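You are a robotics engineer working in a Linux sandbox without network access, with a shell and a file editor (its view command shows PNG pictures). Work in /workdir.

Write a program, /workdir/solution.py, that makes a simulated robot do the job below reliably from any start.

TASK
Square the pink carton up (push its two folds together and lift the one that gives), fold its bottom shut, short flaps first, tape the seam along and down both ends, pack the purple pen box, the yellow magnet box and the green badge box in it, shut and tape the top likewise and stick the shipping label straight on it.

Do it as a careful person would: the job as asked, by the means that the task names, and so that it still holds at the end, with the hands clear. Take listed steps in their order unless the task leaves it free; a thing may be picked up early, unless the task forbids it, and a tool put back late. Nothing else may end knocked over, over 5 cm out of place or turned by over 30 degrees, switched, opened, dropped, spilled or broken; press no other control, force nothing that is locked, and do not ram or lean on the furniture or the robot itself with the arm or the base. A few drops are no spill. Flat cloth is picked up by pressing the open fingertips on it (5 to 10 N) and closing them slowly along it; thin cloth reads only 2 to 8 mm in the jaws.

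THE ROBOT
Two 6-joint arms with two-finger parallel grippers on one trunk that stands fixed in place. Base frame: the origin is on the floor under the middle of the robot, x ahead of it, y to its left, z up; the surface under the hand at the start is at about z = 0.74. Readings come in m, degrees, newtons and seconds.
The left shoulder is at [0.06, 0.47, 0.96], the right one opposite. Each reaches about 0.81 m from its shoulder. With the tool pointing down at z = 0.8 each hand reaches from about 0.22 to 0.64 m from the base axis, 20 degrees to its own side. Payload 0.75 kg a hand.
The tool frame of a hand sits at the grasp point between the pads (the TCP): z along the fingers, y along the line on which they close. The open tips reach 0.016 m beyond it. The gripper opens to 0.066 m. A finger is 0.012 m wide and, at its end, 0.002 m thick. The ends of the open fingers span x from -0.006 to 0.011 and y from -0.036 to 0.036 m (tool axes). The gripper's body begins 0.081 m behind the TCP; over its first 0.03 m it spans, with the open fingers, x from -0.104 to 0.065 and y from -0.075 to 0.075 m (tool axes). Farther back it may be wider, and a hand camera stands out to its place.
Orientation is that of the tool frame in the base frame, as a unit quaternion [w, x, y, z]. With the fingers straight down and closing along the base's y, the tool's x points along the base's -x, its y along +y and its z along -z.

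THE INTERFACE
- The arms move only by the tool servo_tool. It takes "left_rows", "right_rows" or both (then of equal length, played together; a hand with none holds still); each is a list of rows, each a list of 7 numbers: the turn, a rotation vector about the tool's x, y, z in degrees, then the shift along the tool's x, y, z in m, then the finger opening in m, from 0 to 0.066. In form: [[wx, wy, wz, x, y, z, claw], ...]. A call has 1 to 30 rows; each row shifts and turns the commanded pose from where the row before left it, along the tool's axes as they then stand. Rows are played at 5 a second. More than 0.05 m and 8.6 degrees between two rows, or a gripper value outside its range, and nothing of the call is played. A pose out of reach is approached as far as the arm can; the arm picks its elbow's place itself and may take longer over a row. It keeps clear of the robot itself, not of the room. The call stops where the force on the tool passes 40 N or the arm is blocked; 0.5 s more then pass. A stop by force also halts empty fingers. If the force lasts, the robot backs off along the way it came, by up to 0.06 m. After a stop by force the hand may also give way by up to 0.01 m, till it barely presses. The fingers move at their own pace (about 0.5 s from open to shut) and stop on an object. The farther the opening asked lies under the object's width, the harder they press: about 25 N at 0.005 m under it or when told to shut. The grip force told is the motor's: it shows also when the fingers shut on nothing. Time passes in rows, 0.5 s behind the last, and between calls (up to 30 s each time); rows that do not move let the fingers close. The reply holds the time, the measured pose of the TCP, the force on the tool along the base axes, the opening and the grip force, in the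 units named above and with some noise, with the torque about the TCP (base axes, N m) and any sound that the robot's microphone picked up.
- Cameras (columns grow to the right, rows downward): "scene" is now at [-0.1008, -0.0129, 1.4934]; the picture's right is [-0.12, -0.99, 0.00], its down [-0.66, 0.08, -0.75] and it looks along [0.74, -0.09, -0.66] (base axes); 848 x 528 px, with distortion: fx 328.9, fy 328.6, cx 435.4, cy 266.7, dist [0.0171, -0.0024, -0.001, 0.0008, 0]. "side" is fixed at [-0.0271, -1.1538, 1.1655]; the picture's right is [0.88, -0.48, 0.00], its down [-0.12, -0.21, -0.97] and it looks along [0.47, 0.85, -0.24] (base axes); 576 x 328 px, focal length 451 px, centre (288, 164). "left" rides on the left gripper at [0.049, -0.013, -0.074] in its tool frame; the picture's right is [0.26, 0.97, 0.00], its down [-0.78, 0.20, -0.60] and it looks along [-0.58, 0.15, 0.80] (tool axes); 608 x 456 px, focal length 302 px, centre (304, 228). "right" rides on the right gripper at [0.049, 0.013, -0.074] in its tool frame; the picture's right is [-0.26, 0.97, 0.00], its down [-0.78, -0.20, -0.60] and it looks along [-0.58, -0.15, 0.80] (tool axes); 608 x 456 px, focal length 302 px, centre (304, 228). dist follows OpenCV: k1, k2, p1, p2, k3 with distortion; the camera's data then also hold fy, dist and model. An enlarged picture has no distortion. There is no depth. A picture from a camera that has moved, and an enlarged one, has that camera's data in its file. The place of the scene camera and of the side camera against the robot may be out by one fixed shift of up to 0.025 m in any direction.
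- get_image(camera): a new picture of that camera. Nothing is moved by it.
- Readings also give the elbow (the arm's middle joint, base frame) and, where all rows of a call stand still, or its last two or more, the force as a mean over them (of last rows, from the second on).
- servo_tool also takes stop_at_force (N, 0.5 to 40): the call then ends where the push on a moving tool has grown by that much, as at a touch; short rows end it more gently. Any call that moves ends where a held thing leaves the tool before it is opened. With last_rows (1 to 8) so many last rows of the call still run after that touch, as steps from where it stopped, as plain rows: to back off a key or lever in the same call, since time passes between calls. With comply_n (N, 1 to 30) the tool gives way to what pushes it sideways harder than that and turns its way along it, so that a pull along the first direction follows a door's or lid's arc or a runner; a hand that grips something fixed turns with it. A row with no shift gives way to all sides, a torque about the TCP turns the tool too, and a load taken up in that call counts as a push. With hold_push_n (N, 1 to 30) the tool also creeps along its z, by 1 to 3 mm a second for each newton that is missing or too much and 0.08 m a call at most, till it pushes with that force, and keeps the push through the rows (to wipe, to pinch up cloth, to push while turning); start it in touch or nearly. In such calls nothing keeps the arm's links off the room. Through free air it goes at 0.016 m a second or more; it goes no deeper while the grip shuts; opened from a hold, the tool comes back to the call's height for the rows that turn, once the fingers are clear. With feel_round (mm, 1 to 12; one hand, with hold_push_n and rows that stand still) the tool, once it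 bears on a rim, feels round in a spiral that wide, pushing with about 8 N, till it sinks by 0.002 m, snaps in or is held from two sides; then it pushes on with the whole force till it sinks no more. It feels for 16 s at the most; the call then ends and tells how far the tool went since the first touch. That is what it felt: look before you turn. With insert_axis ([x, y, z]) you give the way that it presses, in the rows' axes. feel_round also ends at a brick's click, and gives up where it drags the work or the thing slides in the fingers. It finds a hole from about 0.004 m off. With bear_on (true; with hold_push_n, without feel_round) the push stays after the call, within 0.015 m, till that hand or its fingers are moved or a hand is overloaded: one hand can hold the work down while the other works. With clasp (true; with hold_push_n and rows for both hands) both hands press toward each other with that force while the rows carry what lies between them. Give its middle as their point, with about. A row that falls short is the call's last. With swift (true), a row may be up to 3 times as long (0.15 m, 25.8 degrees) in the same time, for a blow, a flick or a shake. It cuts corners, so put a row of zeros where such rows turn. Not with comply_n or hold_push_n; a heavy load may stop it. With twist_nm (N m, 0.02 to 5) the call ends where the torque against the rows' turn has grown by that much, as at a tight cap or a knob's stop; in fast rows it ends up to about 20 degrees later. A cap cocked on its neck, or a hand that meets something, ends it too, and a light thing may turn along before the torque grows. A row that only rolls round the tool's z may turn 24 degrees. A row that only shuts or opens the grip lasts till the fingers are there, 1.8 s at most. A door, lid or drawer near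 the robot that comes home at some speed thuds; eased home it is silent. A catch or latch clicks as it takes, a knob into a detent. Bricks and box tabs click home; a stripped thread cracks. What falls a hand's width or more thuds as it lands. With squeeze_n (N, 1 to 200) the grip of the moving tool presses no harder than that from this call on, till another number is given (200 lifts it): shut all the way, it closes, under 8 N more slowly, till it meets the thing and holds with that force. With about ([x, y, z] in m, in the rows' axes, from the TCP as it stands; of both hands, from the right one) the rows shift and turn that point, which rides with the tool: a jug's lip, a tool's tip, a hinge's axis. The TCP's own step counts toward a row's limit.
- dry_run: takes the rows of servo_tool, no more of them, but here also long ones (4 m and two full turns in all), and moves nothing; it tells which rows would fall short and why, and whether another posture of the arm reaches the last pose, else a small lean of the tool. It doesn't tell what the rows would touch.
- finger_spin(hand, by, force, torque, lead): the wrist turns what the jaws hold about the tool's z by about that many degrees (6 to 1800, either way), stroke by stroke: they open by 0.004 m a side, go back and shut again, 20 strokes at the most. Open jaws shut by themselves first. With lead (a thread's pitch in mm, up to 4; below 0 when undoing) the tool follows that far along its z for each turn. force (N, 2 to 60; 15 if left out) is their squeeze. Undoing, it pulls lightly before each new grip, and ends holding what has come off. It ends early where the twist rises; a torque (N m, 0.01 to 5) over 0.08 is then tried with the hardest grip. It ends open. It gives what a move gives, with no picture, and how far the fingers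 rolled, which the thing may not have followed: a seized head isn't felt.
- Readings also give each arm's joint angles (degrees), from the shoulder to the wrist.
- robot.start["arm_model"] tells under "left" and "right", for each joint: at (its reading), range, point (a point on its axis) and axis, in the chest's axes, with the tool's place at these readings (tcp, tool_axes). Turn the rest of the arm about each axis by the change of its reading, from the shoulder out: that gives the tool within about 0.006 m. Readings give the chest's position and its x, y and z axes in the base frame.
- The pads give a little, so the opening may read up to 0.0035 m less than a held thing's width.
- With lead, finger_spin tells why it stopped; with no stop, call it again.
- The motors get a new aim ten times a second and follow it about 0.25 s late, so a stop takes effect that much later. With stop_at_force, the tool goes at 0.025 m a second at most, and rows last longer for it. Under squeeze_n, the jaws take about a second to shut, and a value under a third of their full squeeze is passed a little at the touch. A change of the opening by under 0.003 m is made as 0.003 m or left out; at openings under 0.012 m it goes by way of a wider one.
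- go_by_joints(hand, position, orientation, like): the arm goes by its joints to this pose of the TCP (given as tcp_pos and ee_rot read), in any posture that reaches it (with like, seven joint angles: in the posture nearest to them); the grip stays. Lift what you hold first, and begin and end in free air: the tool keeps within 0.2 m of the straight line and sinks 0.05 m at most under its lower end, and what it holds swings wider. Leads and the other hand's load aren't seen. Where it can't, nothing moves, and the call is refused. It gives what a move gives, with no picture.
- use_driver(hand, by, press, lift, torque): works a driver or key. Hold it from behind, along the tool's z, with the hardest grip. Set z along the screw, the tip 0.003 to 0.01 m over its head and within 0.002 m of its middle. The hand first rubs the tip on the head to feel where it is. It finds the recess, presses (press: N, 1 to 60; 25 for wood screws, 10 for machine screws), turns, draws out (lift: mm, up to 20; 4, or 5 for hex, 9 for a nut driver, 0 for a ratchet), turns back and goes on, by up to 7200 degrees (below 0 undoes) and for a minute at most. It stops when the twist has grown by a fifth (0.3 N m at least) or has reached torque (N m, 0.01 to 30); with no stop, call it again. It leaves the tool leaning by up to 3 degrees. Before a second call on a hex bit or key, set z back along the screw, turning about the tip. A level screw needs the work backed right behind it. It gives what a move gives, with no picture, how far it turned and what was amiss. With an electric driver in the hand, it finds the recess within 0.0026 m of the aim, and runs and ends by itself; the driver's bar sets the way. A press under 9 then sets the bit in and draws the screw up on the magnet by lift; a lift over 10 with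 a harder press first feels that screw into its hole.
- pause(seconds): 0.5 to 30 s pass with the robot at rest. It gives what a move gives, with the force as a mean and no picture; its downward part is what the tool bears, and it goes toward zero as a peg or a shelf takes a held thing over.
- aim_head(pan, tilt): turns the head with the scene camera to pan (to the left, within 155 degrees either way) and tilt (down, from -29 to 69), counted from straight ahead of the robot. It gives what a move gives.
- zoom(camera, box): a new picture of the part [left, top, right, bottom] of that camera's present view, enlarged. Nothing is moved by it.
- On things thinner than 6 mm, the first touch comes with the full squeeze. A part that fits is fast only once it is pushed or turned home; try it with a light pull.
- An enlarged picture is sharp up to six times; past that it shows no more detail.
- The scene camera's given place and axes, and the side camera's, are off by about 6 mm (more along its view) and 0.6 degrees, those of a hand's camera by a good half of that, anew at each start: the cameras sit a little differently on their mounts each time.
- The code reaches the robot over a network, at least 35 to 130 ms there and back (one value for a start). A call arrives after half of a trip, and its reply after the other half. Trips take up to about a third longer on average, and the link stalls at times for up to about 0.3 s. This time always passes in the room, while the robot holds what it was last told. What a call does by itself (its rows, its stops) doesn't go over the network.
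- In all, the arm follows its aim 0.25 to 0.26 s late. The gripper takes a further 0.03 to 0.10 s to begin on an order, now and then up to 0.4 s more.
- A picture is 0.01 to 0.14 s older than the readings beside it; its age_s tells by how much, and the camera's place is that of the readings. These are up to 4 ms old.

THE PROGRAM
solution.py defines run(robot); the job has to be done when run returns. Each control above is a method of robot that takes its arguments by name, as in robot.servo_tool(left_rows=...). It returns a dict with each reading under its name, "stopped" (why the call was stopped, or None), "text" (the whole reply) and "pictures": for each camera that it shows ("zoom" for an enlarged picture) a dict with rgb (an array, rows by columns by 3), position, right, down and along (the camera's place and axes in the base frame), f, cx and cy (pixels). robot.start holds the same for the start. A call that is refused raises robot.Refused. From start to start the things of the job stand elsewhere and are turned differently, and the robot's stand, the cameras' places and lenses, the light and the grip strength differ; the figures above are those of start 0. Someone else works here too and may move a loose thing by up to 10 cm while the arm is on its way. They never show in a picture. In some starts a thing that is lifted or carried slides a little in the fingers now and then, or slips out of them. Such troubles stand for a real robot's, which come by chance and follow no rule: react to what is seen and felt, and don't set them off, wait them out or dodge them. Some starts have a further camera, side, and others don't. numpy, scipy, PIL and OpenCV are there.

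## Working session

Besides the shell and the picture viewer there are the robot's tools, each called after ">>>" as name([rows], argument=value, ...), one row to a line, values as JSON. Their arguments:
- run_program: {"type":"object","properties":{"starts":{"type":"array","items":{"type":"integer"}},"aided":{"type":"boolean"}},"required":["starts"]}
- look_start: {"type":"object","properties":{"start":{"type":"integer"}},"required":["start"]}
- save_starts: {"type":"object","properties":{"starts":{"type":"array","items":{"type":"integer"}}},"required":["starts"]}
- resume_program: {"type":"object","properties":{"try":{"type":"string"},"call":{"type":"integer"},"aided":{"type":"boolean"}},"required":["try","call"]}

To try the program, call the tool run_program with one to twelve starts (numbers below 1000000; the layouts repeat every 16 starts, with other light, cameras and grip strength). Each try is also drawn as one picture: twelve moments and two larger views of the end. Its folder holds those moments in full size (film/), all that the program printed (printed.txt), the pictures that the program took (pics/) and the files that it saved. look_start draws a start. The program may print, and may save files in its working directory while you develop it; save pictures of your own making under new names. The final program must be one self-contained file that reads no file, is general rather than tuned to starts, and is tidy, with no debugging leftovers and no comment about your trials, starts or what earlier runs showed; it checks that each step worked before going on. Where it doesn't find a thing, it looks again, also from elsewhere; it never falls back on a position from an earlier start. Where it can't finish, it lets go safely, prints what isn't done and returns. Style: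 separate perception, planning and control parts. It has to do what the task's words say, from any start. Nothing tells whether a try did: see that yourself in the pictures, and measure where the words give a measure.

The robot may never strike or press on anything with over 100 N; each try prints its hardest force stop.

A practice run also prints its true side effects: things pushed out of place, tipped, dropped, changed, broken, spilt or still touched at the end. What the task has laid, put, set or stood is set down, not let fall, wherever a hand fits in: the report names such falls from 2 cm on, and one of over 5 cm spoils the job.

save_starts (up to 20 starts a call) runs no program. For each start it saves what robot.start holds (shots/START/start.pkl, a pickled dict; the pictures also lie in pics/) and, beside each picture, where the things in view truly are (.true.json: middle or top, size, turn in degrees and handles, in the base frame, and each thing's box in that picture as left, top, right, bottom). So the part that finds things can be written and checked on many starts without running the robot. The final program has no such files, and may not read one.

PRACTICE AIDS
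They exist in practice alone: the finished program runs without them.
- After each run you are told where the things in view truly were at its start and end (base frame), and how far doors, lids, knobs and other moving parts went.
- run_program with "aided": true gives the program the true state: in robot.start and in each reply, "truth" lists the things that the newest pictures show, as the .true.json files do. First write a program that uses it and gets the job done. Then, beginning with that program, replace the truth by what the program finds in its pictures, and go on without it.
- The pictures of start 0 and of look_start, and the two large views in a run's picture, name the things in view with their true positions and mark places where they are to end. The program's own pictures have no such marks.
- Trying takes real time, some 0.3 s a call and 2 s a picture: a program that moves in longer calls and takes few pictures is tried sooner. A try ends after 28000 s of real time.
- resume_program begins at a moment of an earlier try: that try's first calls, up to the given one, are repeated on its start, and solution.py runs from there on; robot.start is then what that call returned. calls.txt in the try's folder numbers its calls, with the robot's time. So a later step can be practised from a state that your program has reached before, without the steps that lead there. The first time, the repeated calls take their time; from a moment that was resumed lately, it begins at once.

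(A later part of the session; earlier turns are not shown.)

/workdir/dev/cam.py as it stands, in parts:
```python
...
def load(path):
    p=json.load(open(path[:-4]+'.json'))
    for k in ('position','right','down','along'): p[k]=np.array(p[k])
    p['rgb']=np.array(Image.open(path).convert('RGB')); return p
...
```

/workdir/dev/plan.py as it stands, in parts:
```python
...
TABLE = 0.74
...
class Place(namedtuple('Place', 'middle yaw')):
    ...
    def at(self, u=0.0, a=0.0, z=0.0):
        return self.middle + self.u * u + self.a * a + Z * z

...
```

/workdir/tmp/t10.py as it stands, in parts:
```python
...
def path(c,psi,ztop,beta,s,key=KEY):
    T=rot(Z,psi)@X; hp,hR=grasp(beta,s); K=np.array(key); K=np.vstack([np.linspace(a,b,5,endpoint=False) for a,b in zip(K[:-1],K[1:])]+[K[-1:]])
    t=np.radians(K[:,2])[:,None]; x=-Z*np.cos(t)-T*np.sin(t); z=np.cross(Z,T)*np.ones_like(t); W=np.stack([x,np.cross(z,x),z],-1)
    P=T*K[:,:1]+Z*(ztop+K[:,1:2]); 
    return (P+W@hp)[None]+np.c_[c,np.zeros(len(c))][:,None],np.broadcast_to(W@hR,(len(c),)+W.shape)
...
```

>>> run_program(starts=[1,3,13,14], aided=true)

```text
start 1: the program ran to its end; ended at 67 s after 58 calls; force stops 0; side effects: none; picture: runs/099_start1/film.png
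truly, at the start (base frame, m): pink carton middle [0.478, -0.124, 0.742], turned -86.0 degrees; purple pen box middle [0.491, 0.112, 0.755], turned 60.0 degrees; pink carton inside top [0.434, -0.128, 0.828], turned -86.0 degrees; yellow magnet box middle [0.359, 0.086, 0.756], turned -30.0 degrees; green badge box middle [0.531, 0.241, 0.758], turned -95.0 degrees; shipping label middle [0.6, 0.12, 0.815], turned -90.0 degrees; pink carton left bottom flap middle [0.386, -0.096, 0.749], turned to 0.0 degrees (shut 90.0, open 0.0); pink carton front bottom flap middle [0.385, -0.131, 0.742], turned to 0.0 degrees (shut 90.0, open 0.0); pink carton left wall middle [0.475, -0.089, 0.749], turned to 2.0 degrees (shut 90.0, open 0.0); pink carton back bottom flap middle [0.398, -0.301, 0.752], turned to 0.0 degrees (shut 90.0, open 0.0); pink carton right bottom flap middle [0.404, -0.335, 0.745], turned to -0.0 degrees (shut 90.0, open 0.0); pink carton back wall middle [0.491, -0.294, 0.752], turned to 178.0 degrees (shut 90.0, open 0.0); pink carton left top flap middle [0.565, -0.082, 0.749], turned to 0.0 degrees (shut 90.0, open 0.0); pink carton front top flap middle [0.572, -0.117, 0.742], turned to 0.0 degrees (shut 90.0, open 0.0); pink carton back top flap middle [0.585, -0.286, 0.752], turned to 0.0 degrees (shut 90.0, open 0.0); label feeder middle [0.626, 0.12, 0.777], turned -90.0 degrees
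truly, at the end (base frame, m): pink carton middle [0.478, -0.124, 0.742], turned -86.0 degrees; purple pen box middle [0.491, 0.112, 0.755], turned 60.0 degrees; pink carton inside top [0.434, -0.128, 0.828], turned -86.0 degrees; yellow magnet box middle [0.359, 0.086, 0.756], turned -30.0 degrees; green badge box middle [0.531, 0.241, 0.758], turned -95.0 degrees; shipping label middle [0.6, 0.12, 0.815], turned -90.0 degrees; teal tape gun middle [0.494, -0.516, 0.769], turned 10.0 degrees; pink carton right bottom flap middle [0.404, -0.335, 0.745], turned to -0.0 degrees (shut 90.0, open 0.0); pink carton back bottom flap middle [0.398, -0.301, 0.752], turned to 0.0 degrees (shut 90.0, open 0.0); pink carton back wall middle [0.491, -0.294, 0.752], turned to 178.0 degrees (shut 90.0, open 0.0)
truly, parts that move: pink carton left bottom flap turns from 90 (shut) to 0 (open) degrees: 0 at the start, 0 to 0 on the way, 0 at the end; pink carton front bottom flap turns from 90 (shut) to 0 (open) degrees: 0 at the start, 0 to 0 on the way, 0 at the end; pink carton left wall turns from 90 (shut) to 0 (open) degrees: 2 at the start, 2 to 2 on the way, 2 at the end; pink carton back bottom flap turns from 90 (shut) to 0 (open) degrees: 0 at the start, 0 to 0 on the way, 0 at the end; pink carton right bottom flap turns from 90 (shut) to 0 (open) degrees: -0 at the start, -0 to -0 on the way, -0 at the end; pink carton back wall turns from 90 (shut) to 0 (open) degrees: 178 at the start, 178 to 178 on the way, 178 at the end; pink carton left top flap turns from 90 (shut) to 0 (open) degrees: 0 at the start, 0 to 0 on the way, 0 at the end; pink carton front top flap turns from 90 (shut) to 0 (open) degrees: 0 at the start, 0 to 0 on the way, 0 at the end
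MARK st call 58 t 66.8

start 3: the program ran to its end; ended at 68 s after 58 calls; force stops 0; side effects: none; picture: runs/099_start3/film.png
truly, at the start (base frame, m): pink carton middle [0.503, -0.128, 0.742], turned -87.0 degrees; purple pen box middle [0.416, 0.164, 0.755], turned -177.0 degrees; pink carton inside top [0.458, -0.13, 0.828], turned -87.0 degrees; yellow magnet box middle [0.366, 0.046, 0.756], turned -11.0 degrees; green badge box middle [0.477, 0.062, 0.758], turned -46.0 degrees; shipping label middle [0.653, 0.085, 0.815], turned -119.0 degrees; pink carton left bottom flap middle [0.411, -0.097, 0.749], turned to 0.0 degrees (shut 90.0, open 0.0); pink carton front bottom flap middle [0.409, -0.132, 0.742], turned to 0.0 degrees (shut 90.0, open 0.0); pink carton back bottom flap middle [0.417, -0.302, 0.752], turned to 0.0 degrees (shut 90.0, open 0.0); pink carton left wall middle [0.501, -0.093, 0.749], turned to 2.0 degrees (shut 90.0, open 0.0); pink carton right bottom flap middle [0.423, -0.337, 0.745], turned to -0.0 degrees (shut 90.0, open 0.0); pink carton back wall middle [0.511, -0.297, 0.752], turned to 178.0 degrees (shut 90.0, open 0.0); pink carton left top flap middle [0.591, -0.088, 0.749], turned to 0.0 degrees (shut 90.0, open 0.0); pink carton front top flap middle [0.597, -0.123, 0.742], turned to 0.0 degrees (shut 90.0, open 0.0); pink carton back top flap middle [0.605, -0.293, 0.752], turned to 0.0 degrees (shut 90.0, open 0.0)
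truly, at the end (base frame, m): pink carton middle [0.503, -0.128, 0.742], turned -87.0 degrees; purple pen box middle [0.416, 0.164, 0.755], turned -177.0 degrees; pink carton inside top [0.458, -0.13, 0.828], turned -87.0 degrees; yellow magnet box middle [0.366, 0.046, 0.756], turned -11.0 degrees; green badge box middle [0.477, 0.062, 0.758], turned -46.0 degrees; shipping label middle [0.653, 0.085, 0.815], turned -119.0 degrees; teal tape gun middle [0.494, -0.516, 0.769], turned 10.0 degrees; pink carton right bottom flap middle [0.423, -0.337, 0.745], turned to -0.0 degrees (shut 90.0, open 0.0); pink carton back bottom flap middle [0.417, -0.302, 0.752], turned to 0.0 degrees (shut 90.0, open 0.0); pink carton back wall middle [0.511, -0.297, 0.752], turned to 178.0 degrees (shut 90.0, open 0.0)
truly, parts that move: pink carton left bottom flap turns from 90 (shut) to 0 (open) degrees: 0 at the start, 0 to 0 on the way, 0 at the end; pink carton front bottom flap turns from 90 (shut) to 0 (open) degrees: 0 at the start, 0 to 0 on the way, 0 at the end; pink carton back bottom flap turns from 90 (shut) to 0 (open) degrees: 0 at the start, 0 to 0 on the way, 0 at the end; pink carton left wall turns from 90 (shut) to 0 (open) degrees: 2 at the start, 2 to 2 on the way, 2 at the end; pink carton right bottom flap turns from 90 (shut) to 0 (open) degrees: -0 at the start, -0 to -0 on the way, -0 at the end; pink carton back wall turns from 90 (shut) to 0 (open) degrees: 178 at the start, 178 to 178 on the way, 178 at the end; pink carton left top flap turns from 90 (shut) to 0 (open) degrees: 0 at the start, 0 to 0 on the way, 0 at the end; pink carton front top flap turns from 90 (shut) to 0 (open) degrees: 0 at the start, 0 to 0 on the way, 0 at the end
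MARK st call 58 t 67.9

start 13: the program ran to its end; ended at 65 s after 58 calls; force stops 0; side effects: none; picture: runs/099_start13/film.png
truly, at the start (base frame, m): pink carton middle [0.47, -0.055, 0.742], turned -90.0 degrees; purple pen box middle [0.456, 0.25, 0.755], turned 31.0 degrees; pink carton inside top [0.425, -0.055, 0.828], turned -90.0 degrees; yellow magnet box middle [0.355, 0.136, 0.756], turned 7.0 degrees; green badge box middle [0.515, 0.128, 0.758], turned -87.0 degrees; shipping label middle [0.6, 0.17, 0.815], turned -90.0 degrees; pink carton left bottom flap middle [0.38, -0.02, 0.749], turned to 0.0 degrees (shut 90.0, open 0.0); pink carton front bottom flap middle [0.376, -0.055, 0.742], turned to 0.0 degrees (shut 90.0, open 0.0); label feeder middle [0.626, 0.17, 0.777], turned -90.0 degrees; pink carton back bottom flap middle [0.376, -0.225, 0.752], turned to 0.0 degrees (shut 90.0, open 0.0); pink carton left wall middle [0.47, -0.02, 0.749], turned to 2.0 degrees (shut 90.0, open 0.0); pink carton right bottom flap middle [0.38, -0.26, 0.745], turned to -0.0 degrees (shut 90.0, open 0.0); pink carton back wall middle [0.47, -0.225, 0.752], turned to 178.0 degrees (shut 90.0, open 0.0); pink carton right wall middle [0.47, -0.26, 0.745], turned to 2.0 degrees (shut 90.0, open 0.0); pink carton left top flap middle [0.56, -0.02, 0.749], turned to 0.0 degrees (shut 90.0, open 0.0); pink carton front top flap middle [0.564, -0.055, 0.742], turned to 0.0 degrees (shut 90.0, open 0.0)
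truly, at the end (base frame, m): pink carton middle [0.47, -0.055, 0.742], turned -90.0 degrees; purple pen box middle [0.456, 0.25, 0.755], turned 31.0 degrees; pink carton inside top [0.425, -0.055, 0.828], turned -90.0 degrees; yellow magnet box middle [0.355, 0.136, 0.756], turned 7.0 degrees; green badge box middle [0.515, 0.128, 0.758], turned -87.0 degrees; shipping label middle [0.6, 0.17, 0.815], turned -90.0 degrees; teal tape gun middle [0.494, -0.466, 0.769], turned 10.0 degrees; pink carton right bottom flap middle [0.38, -0.26, 0.745], turned to -0.0 degrees (shut 90.0, open 0.0); pink carton back bottom flap middle [0.376, -0.225, 0.752], turned to 0.0 degrees (shut 90.0, open 0.0); pink carton right wall middle [0.47, -0.26, 0.745], turned to 2.0 degrees (shut 90.0, open 0.0); pink carton back wall middle [0.47, -0.225, 0.752], turned to 178.0 degrees (shut 90.0, open 0.0)
truly, parts that move: pink carton left bottom flap turns from 90 (shut) to 0 (open) degrees: 0 at the start, 0 to 0 on the way, 0 at the end; pink carton front bottom flap turns from 90 (shut) to 0 (open) degrees: 0 at the start, 0 to 0 on the way, 0 at the end; pink carton back bottom flap turns from 90 (shut) to 0 (open) degrees: 0 at the start, 0 to 0 on the way, 0 at the end; pink carton left wall turns from 90 (shut) to 0 (open) degrees: 2 at the start, 2 to 2 on the way, 2 at the end; pink carton right bottom flap turns from 90 (shut) to 0 (open) degrees: -0 at the start, -0 to -0 on the way, -0 at the end; pink carton back wall turns from 90 (shut) to 0 (open) degrees: 178 at the start, 178 to 178 on the way, 178 at the end; pink carton right wall turns from 90 (shut) to 0 (open) degrees: 2 at the start, 2 to 2 on the way, 2 at the end; pink carton left top flap turns from 90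 (shut) to 0 (open) degrees: 0 at the start, 0 to 0 on the way, 0 at the end
MARK st call 58 t 64.9

start 14: the program ran to its end; ended at 62 s after 58 calls; force stops 0; side effects: none; picture: runs/099_start14/film.png
truly, at the start (base frame, m): pink carton middle [0.505, -0.141, 0.742], turned -89.0 degrees; purple pen box middle [0.379, 0.194, 0.755], turned -136.0 degrees; pink carton inside top [0.46, -0.142, 0.828], turned -89.0 degrees; yellow magnet box middle [0.391, 0.042, 0.756], turned -74.0 degrees; green badge box middle [0.498, 0.21, 0.758], turned -166.0 degrees; shipping label middle [0.623, 0.123, 0.815], turned -118.0 degrees; pink carton left bottom flap middle [0.415, -0.107, 0.749], turned to 0.0 degrees (shut 90.0, open 0.0); pink carton front bottom flap middle [0.411, -0.142, 0.742], turned to 0.0 degrees (shut 90.0, open 0.0); pink carton back bottom flap middle [0.413, -0.312, 0.752], turned to 0.0 degrees (shut 90.0, open 0.0); pink carton left wall middle [0.504, -0.106, 0.749], turned to 2.0 degrees (shut 90.0, open 0.0); pink carton right bottom flap middle [0.417, -0.347, 0.745], turned to -0.0 degrees (shut 90.0, open 0.0); label feeder middle [0.646, 0.111, 0.777], turned -118.0 degrees; pink carton back wall middle [0.507, -0.311, 0.752], turned to 178.0 degrees (shut 90.0, open 0.0); pink carton right wall middle [0.507, -0.346, 0.745], turned to 2.0 degrees (shut 90.0, open 0.0); pink carton left top flap middle [0.594, -0.105, 0.749], turned to 0.0 degrees (shut 90.0, open 0.0); pink carton front top flap middle [0.599, -0.14, 0.742], turned to 0.0 degrees (shut 90.0, open 0.0)
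truly, at the end (base frame, m): purple pen box middle [0.379, 0.194, 0.755], turned -136.0 degrees; pink carton inside top [0.46, -0.142, 0.828], turned -89.0 degrees; yellow magnet box middle [0.391, 0.042, 0.756], turned -74.0 degrees; green badge box middle [0.498, 0.21, 0.758], turned -166.0 degrees; shipping label middle [0.623, 0.123, 0.815], turned -118.0 degrees; teal tape gun middle [0.494, -0.516, 0.769], turned 10.0 degrees; pink carton right bottom flap middle [0.417, -0.347, 0.745], turned to -0.0 degrees (shut 90.0, open 0.0); pink carton back bottom flap middle [0.413, -0.312, 0.752], turned to 0.0 degrees (shut 90.0, open 0.0); pink carton right wall middle [0.507, -0.346, 0.745], turned to 2.0 degrees (shut 90.0, open 0.0); pink carton back wall middle [0.507, -0.311, 0.752], turned to 178.0 degrees (shut 90.0, open 0.0)
truly, parts that move: pink carton left bottom flap turns from 90 (shut) to 0 (open) degrees: 0 at the start, 0 to 0 on the way, 0 at the end; pink carton front bottom flap turns from 90 (shut) to 0 (open) degrees: 0 at the start, 0 to 0 on the way, 0 at the end; pink carton back bottom flap turns from 90 (shut) to 0 (open) degrees: 0 at the start, 0 to 0 on the way, 0 at the end; pink carton left wall turns from 90 (shut) to 0 (open) degrees: 2 at the start, 2 to 2 on the way, 2 at the end; pink carton right bottom flap turns from 90 (shut) to 0 (open) degrees: -0 at the start, -0 to -0 on the way, -0 at the end; pink carton back wall turns from 90 (shut) to 0 (open) degrees: 178 at the start, 178 to 178 on the way, 178 at the end; pink carton right wall turns from 90 (shut) to 0 (open) degrees: 2 at the start, 2 to 2 on the way, 2 at the end; pink carton left top flap turns from 90 (shut) to 0 (open) degrees: 0 at the start, 0 to 0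 on the way, 0 at the end
MARK st call 58 t 62.3
```

```bash
cd /workdir; cat > tmp/t41.py <<'E'
import sys,glob,pickle,cv2; sys.path.insert(0,'/workdir/dev')
from plan import *
from PIL import Image
ims=[]
for f in sorted(glob.glob('/workdir/runs/099_start1/v*tip*.pkl')):
    d=pickle.load(open(f,'rb')); p=d['pic']; h=d['tag'][4:]; P,R=d['arms'][h][:2]
    im=p['rgb'].copy()
    for pt in ([-.005,0,.016],[.01,0,.016],[0,0,-.04]):
        v=P+R@pt-p['position']; k=p['f']/(v@p['along']); cv2.circle(im,(int(p['cx']+k*v@p['right']),int(p['cy']+k*v@p['down'])),4,(255,0,0),-1)
    ims.append(cv2.resize(im,(480,299),interpolation=cv2.INTER_AREA))
Image.fromarray(np.vstack([np.hstack(ims[i:i+4]) for i in range(0,16,4)])).save('/workdir/tmp/s.png')
print({k:v for k,v in p.items() if k!='rgb'}, p['rgb'].shape)
E
python3 tmp/t41.py; cat runs/099_start1/pics/$(ls runs/099_start1/pics | grep zoom.json | head -1); ls runs/099_start1/pics | head; python3 -c "
import json;d=json.load(open('/workdir/shots/1/pics/000_scene.true.json'));print({k:v for k,v in d.items() if k!='things'});print(d['things'][:4])"
```

```text
{'position': array([-1.1020e-01, -1.0000e-04,  1.4784e+00]), 'right': array([-9.e-04, -1.e+00,  0.e+00]), 'down': array([-7.667e-01,  7.000e-04, -6.420e-01]), 'along': array([ 6.420e-01, -6.000e-04, -7.667e-01]), 'f': 2657.0, 'cx': -668.5, 'cy': 211.1, 'age_s': 0.049} (527, 848, 3)
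{"position": [-0.1102, -0.0001, 1.4784], "right": [-0.0009, -1.0, 0.0], "down": [-0.7667, 0.0007, -0.642], "along": [0.642, -0.0006, -0.7667], "f": 694.3, "cx": 367.4, "cy": 248.4, "age_s": 0.05}000_left.json
000_left.png
000_right.json
000_right.png
000_scene.json
000_scene.png
000_side.json
000_side.png
005_scene.json
005_scene.png
{'time_s': 0.0}
[{'name': 'pink carton', 'centre': [0.478, -0.124, 0.742], 'size': [0.24, 0.101, 0.004], 'yaw': -86.0, 'tilt': 0, 'foot_top_z': [0.74, 0.743]}, {'name': 'purple pen box', 'centre': [0.491, 0.112, 0.755], 'size': [0.165, 0.036, 0.03], 'yaw': 60.0, 'tilt': 0, 'foot_top_z': [0.74, 0.77], 'box': [272, 226, 341, 253]}, {'name': 'pink carton inside', 'top': [0.434, -0.128, 0.828], 'size': [0.228, 0.158], 'yaw': -86.0}, {'name': 'yellow magnet box', 'centre': [0.359, 0.086, 0.756], 'size': [0.075, 0.05, 0.032], 'yaw': -30.0, 'tilt': 0, 'foot_top_z': [0.74, 0.772], 'box': [308, 260, 342, 297]}]
```

View /workdir/tmp/s.png

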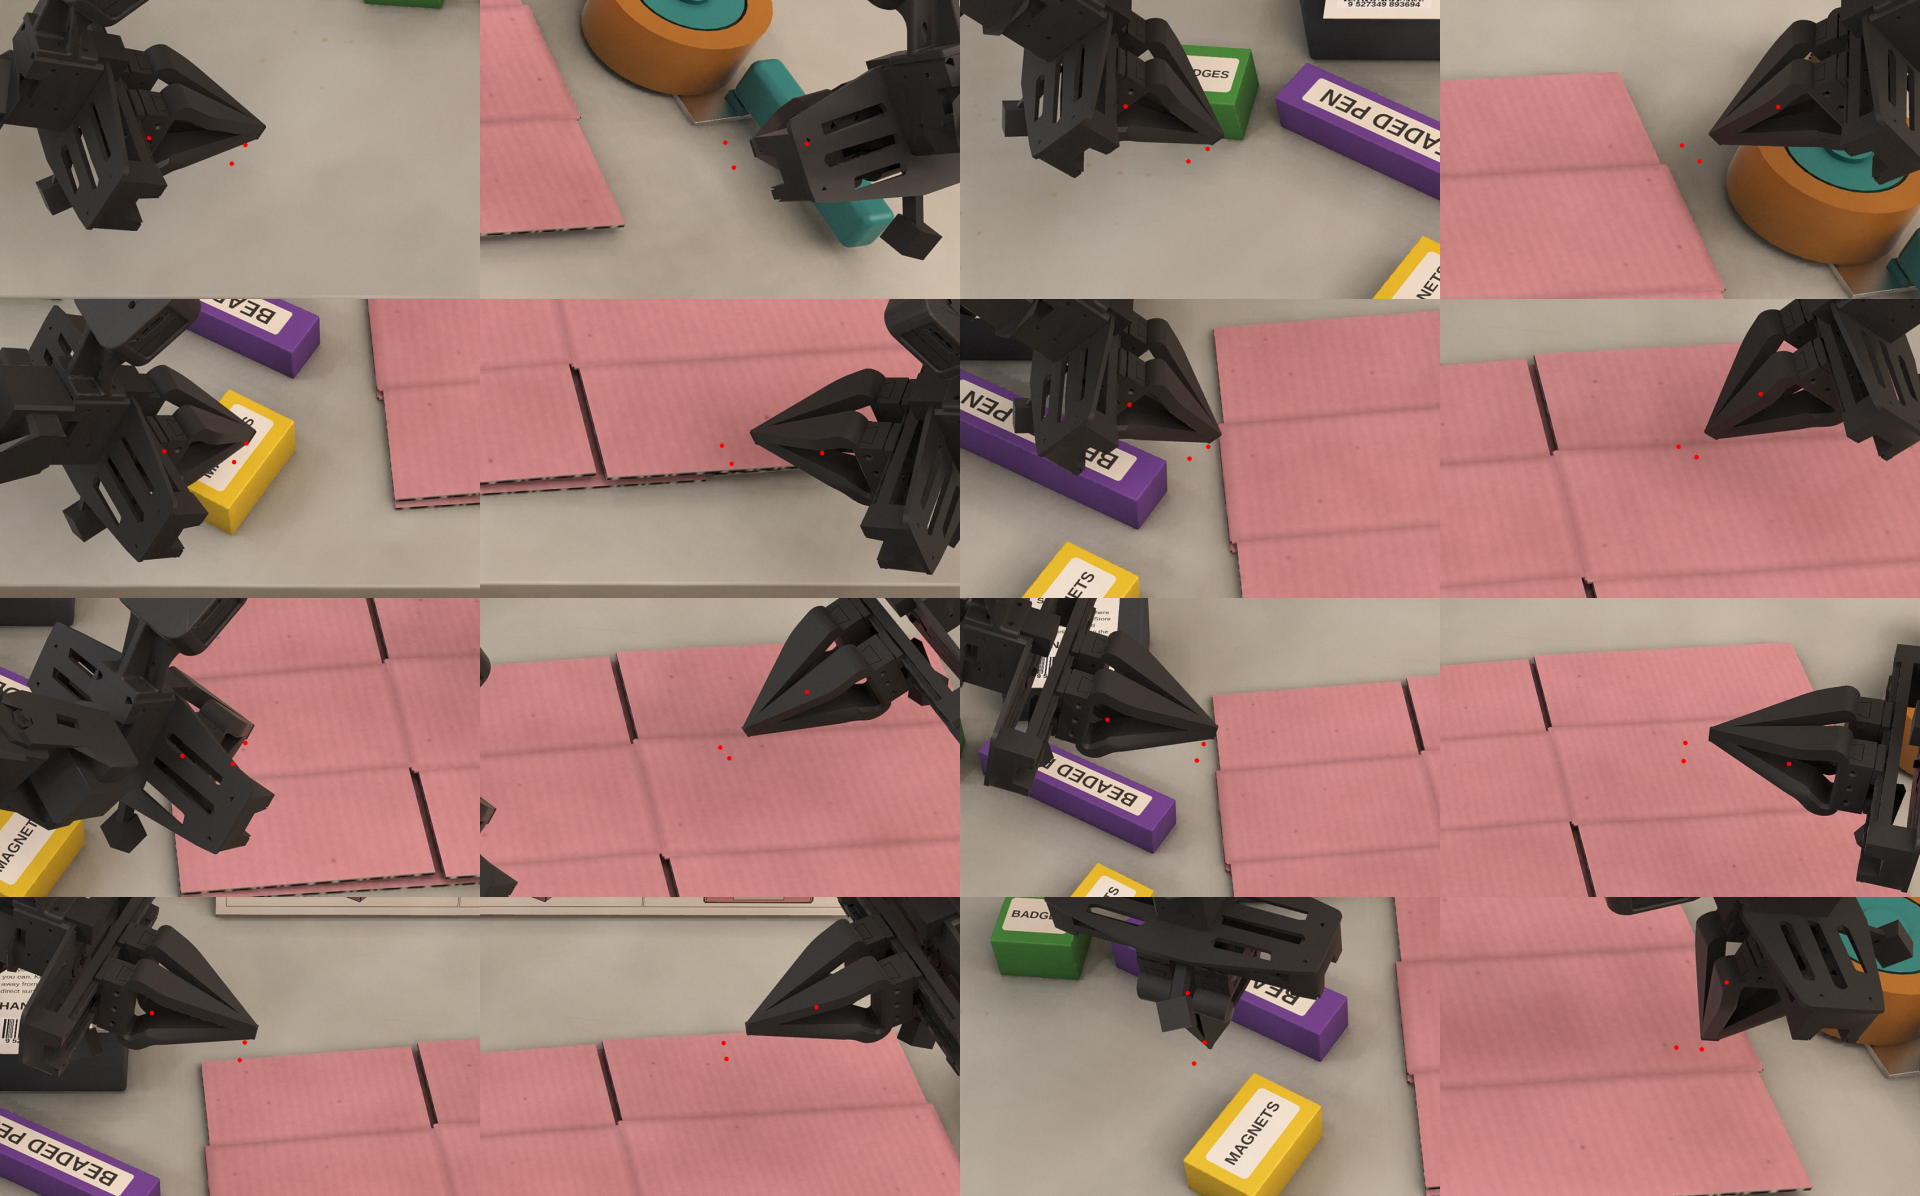

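```bash
cd /workdir; cat > tmp/t42.py <<'E'
import sys,glob,pickle,cv2,json; sys.path.insert(0,'/workdir/dev')
from plan import *
from PIL import Image
np.set_printoptions(precision=2,suppress=True,linewidth=200)
H=np.zeros((100,360))
for i in range(16):
    p=pickle.load(open(f'/workdir/shots/{i}/start.pkl','rb'))['pictures']['scene']; rgb=p['rgb'].astype(np.float32)
    hh,ww=rgb.shape[:2]; v,u=np.mgrid[:hh,:ww]
    d=((u-p['cx'])/p['f'])[...,None]*p['right']+((v-p['cy'])/p['f'])[...,None]*p['down']+p['along']
    P=p['position']+d*((TABLE-p['position'][2])/d[...,2])[...,None]
    m=(P[...,0]>.34)&(P[...,0]<.72)&(P[...,1]>-.62)&(P[...,1]<.45)
    px=rgb[m]; g=px[:,1]; px=px[g>np.percentile(g,60)]; w=np.median(px,0)
    hsv=cv2.cvtColor(rgb/w,cv2.COLOR_RGB2HSV); k=hsv[m]; k=k[k[:,2]>.2]
    np.add.at(H,((k[:,1]*99).astype(int),k[:,0].astype(int)%360),1)
    out=[]
    for n,(a,b) in dict(pink=(325,375),purple=(250,300),yellow=(40,60),green=(90,150),orange=(15,38),teal=(160,200)).items():
        h=np.where(k[:,0]<15,k[:,0]+360,k[:,0]); s=(h>a)&(h<b)&(k[:,1]>.22)
        out.append('%s %3.0f %.2f %.2f'%(n[:2],np.median(h[s]),np.median(k[s,1]),np.median(k[s,2])) if s.sum() else n+' -')
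    print(i,w,' | '.join(out),'dark',np.percentile(hsv[m][:,2],[2,10]))
Image.fromarray(cv2.resize((np.log1p(H)*30).clip(0,255).astype(np.uint8),(1440,400),interpolation=cv2.INTER_NEAREST)).save('/workdir/tmp/s.png')
E
python3 tmp/t42.py
```

```text
0 [163. 159. 149.] pi 347 0.30 1.19 | pu 269 0.50 0.66 | ye  47 0.56 1.29 | gr 115 0.44 0.67 | or  29 0.61 0.82 | te 182 0.51 0.78 dark [0.27 0.69]
1 [178. 165. 150.] pi 347 0.30 1.17 | pu 269 0.49 0.67 | ye  48 0.61 1.09 | gr 114 0.47 0.57 | or  29 0.62 0.77 | te 181 0.51 0.76 dark [0.21 0.51]
2 [186. 178. 156.] pi 347 0.30 1.16 | pu 270 0.50 0.67 | ye  48 0.68 1.12 | gr 113 0.48 0.63 | or  29 0.64 0.78 | te 182 0.52 0.76 dark [0.26 0.65]
3 [125. 121. 113.] pi 346 0.31 1.21 | pu 268 0.49 0.79 | ye  47 0.64 1.19 | gr 117 0.46 0.61 | or  29 0.65 0.79 | te 183 0.55 0.79 dark [0.21 0.61]
4 [134. 131. 114.] pi 346 0.32 1.20 | pu 269 0.48 0.73 | ye  47 0.49 1.32 | gr 116 0.46 0.66 | or  29 0.64 0.78 | te 183 0.53 0.75 dark [0.21 0.41]
5 [139. 141. 132.] pi 346 0.31 1.15 | pu 268 0.50 0.73 | ye  46 0.67 0.99 | gr 119 0.47 0.59 | or  29 0.65 0.74 | te 183 0.55 0.72 dark [0.22 0.57]
6 [174. 169. 158.] pi 346 0.29 1.17 | pu 269 0.47 0.78 | ye  47 0.64 0.95 | gr 117 0.40 0.85 | or  29 0.61 0.81 | te 182 0.52 0.78 dark [0.22 0.51]
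7 [130. 121. 104.] pi 345 0.31 1.22 | pu 268 0.50 0.68 | ye  48 0.49 1.30 | gr 115 0.41 0.62 | or  29 0.62 0.77 | te 183 0.53 0.76 dark [0.19 0.31]
8 [126. 126. 115.] pi 347 0.32 1.21 | pu 268 0.51 0.72 | ye  46 0.61 0.79 | gr 117 0.43 0.54 | or  29 0.65 0.80 | te 183 0.54 0.77 dark [0.23 0.59]
9 [123. 113. 100.] pi 346 0.29 1.19 | pu 265 0.52 0.56 | ye  51 0.52 1.31 | gr 117 0.47 0.65 | or  31 0.65 0.80 | te 182 0.56 0.81 dark [0.19 0.4 ]
10 [116. 113. 103.] pi 346 0.32 1.21 | pu 268 0.47 0.72 | ye  47 0.60 1.03 | gr 118 0.46 0.61 | or  30 0.64 0.76 | te 183 0.55 0.76 dark [0.22 0.59]
11 [164. 160. 148.] pi 346 0.30 1.17 | pu 268 0.45 0.73 | ye  47 0.51 1.31 | gr 116 0.46 0.59 | or  29 0.62 0.80 | te 182 0.53 0.78 dark [0.21 0.32]
12 [162. 149. 133.] pi 347 0.31 1.12 | pu 271 0.47 0.71 | ye  47 0.64 1.04 | gr 113 0.48 0.61 | or  29 0.64 0.73 | te 182 0.52 0.73 dark [0.27 0.68]
13 [191. 183. 163.] pi 349 0.30 1.13 | pu 271 0.46 0.75 | ye  48 0.54 1.24 | gr 113 0.45 0.61 | or  30 0.62 0.79 | te 180 0.51 0.75 dark [0.22 0.46]
14 [130. 129. 123.] pi 346 0.31 1.19 | pu 266 0.48 0.80 | ye  48 0.66 1.12 | gr 119 0.47 0.60 | or  29 0.64 0.78 | te 182 0.55 0.78 dark [0.21 0.48]
15 [170. 158. 142.] pi 349 0.30 1.18 | pu 272 0.46 0.75 | ye  48 0.62 1.02 | gr 110 0.47 0.68 | or  29 0.64 0.79 | te 180 0.51 0.75 dark [0.28 0.66]
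```

View /workdir/tmp/s.png

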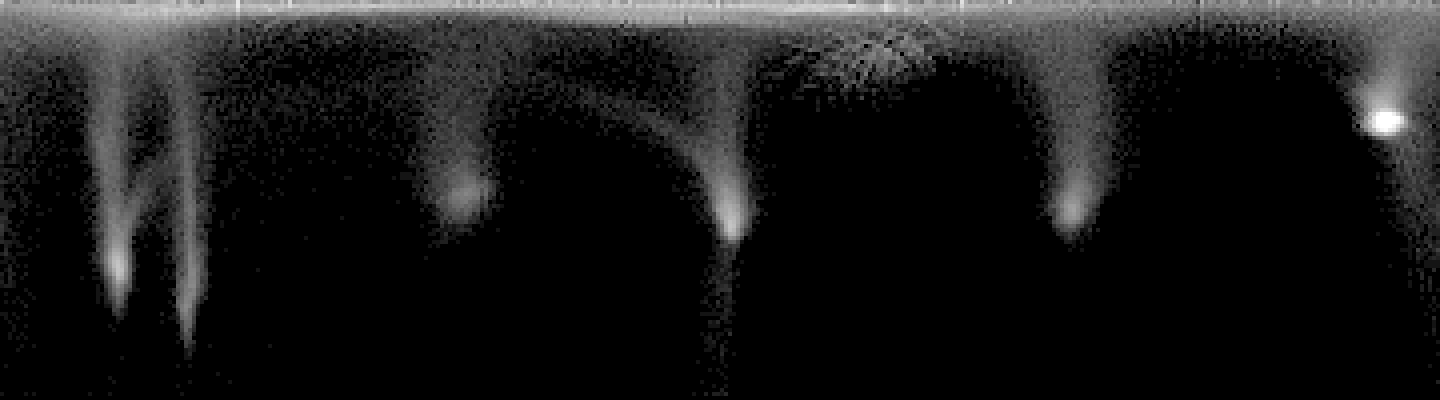

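```bash
cd /workdir; cat > tmp/vs.py <<'E'
import sys,glob,pickle,cv2,numpy as np
from PIL import Image
def sheet(ims,cols,w,out='/workdir/tmp/s.png'):
    h=int(w*528/848); ims=[cv2.resize(i,(w,h),interpolation=cv2.INTER_AREA) for i in ims]
    ims+=[np.zeros_like(ims[0])]*(-len(ims)%cols)
    Image.fromarray(np.vstack([np.hstack(ims[i:i+cols]) for i in range(0,len(ims),cols)])).save(out)
if __name__=='__main__':
    fs=[f for a in sys.argv[3:] for f in sorted(glob.glob('/workdir/runs/'+a))]
    sheet([pickle.load(open(f,'rb'))['pic']['rgb'] for f in fs],int(sys.argv[1]),int(sys.argv[2])); print(len(fs))
E
python3 tmp/vs.py 3 640 '099_start14/v*table*' '099_start14/v*boxes*' '099_start14/v*gunl*' '099_start13/v*boxes*' '089_start2/v*_gun*'
```

```text
6
```

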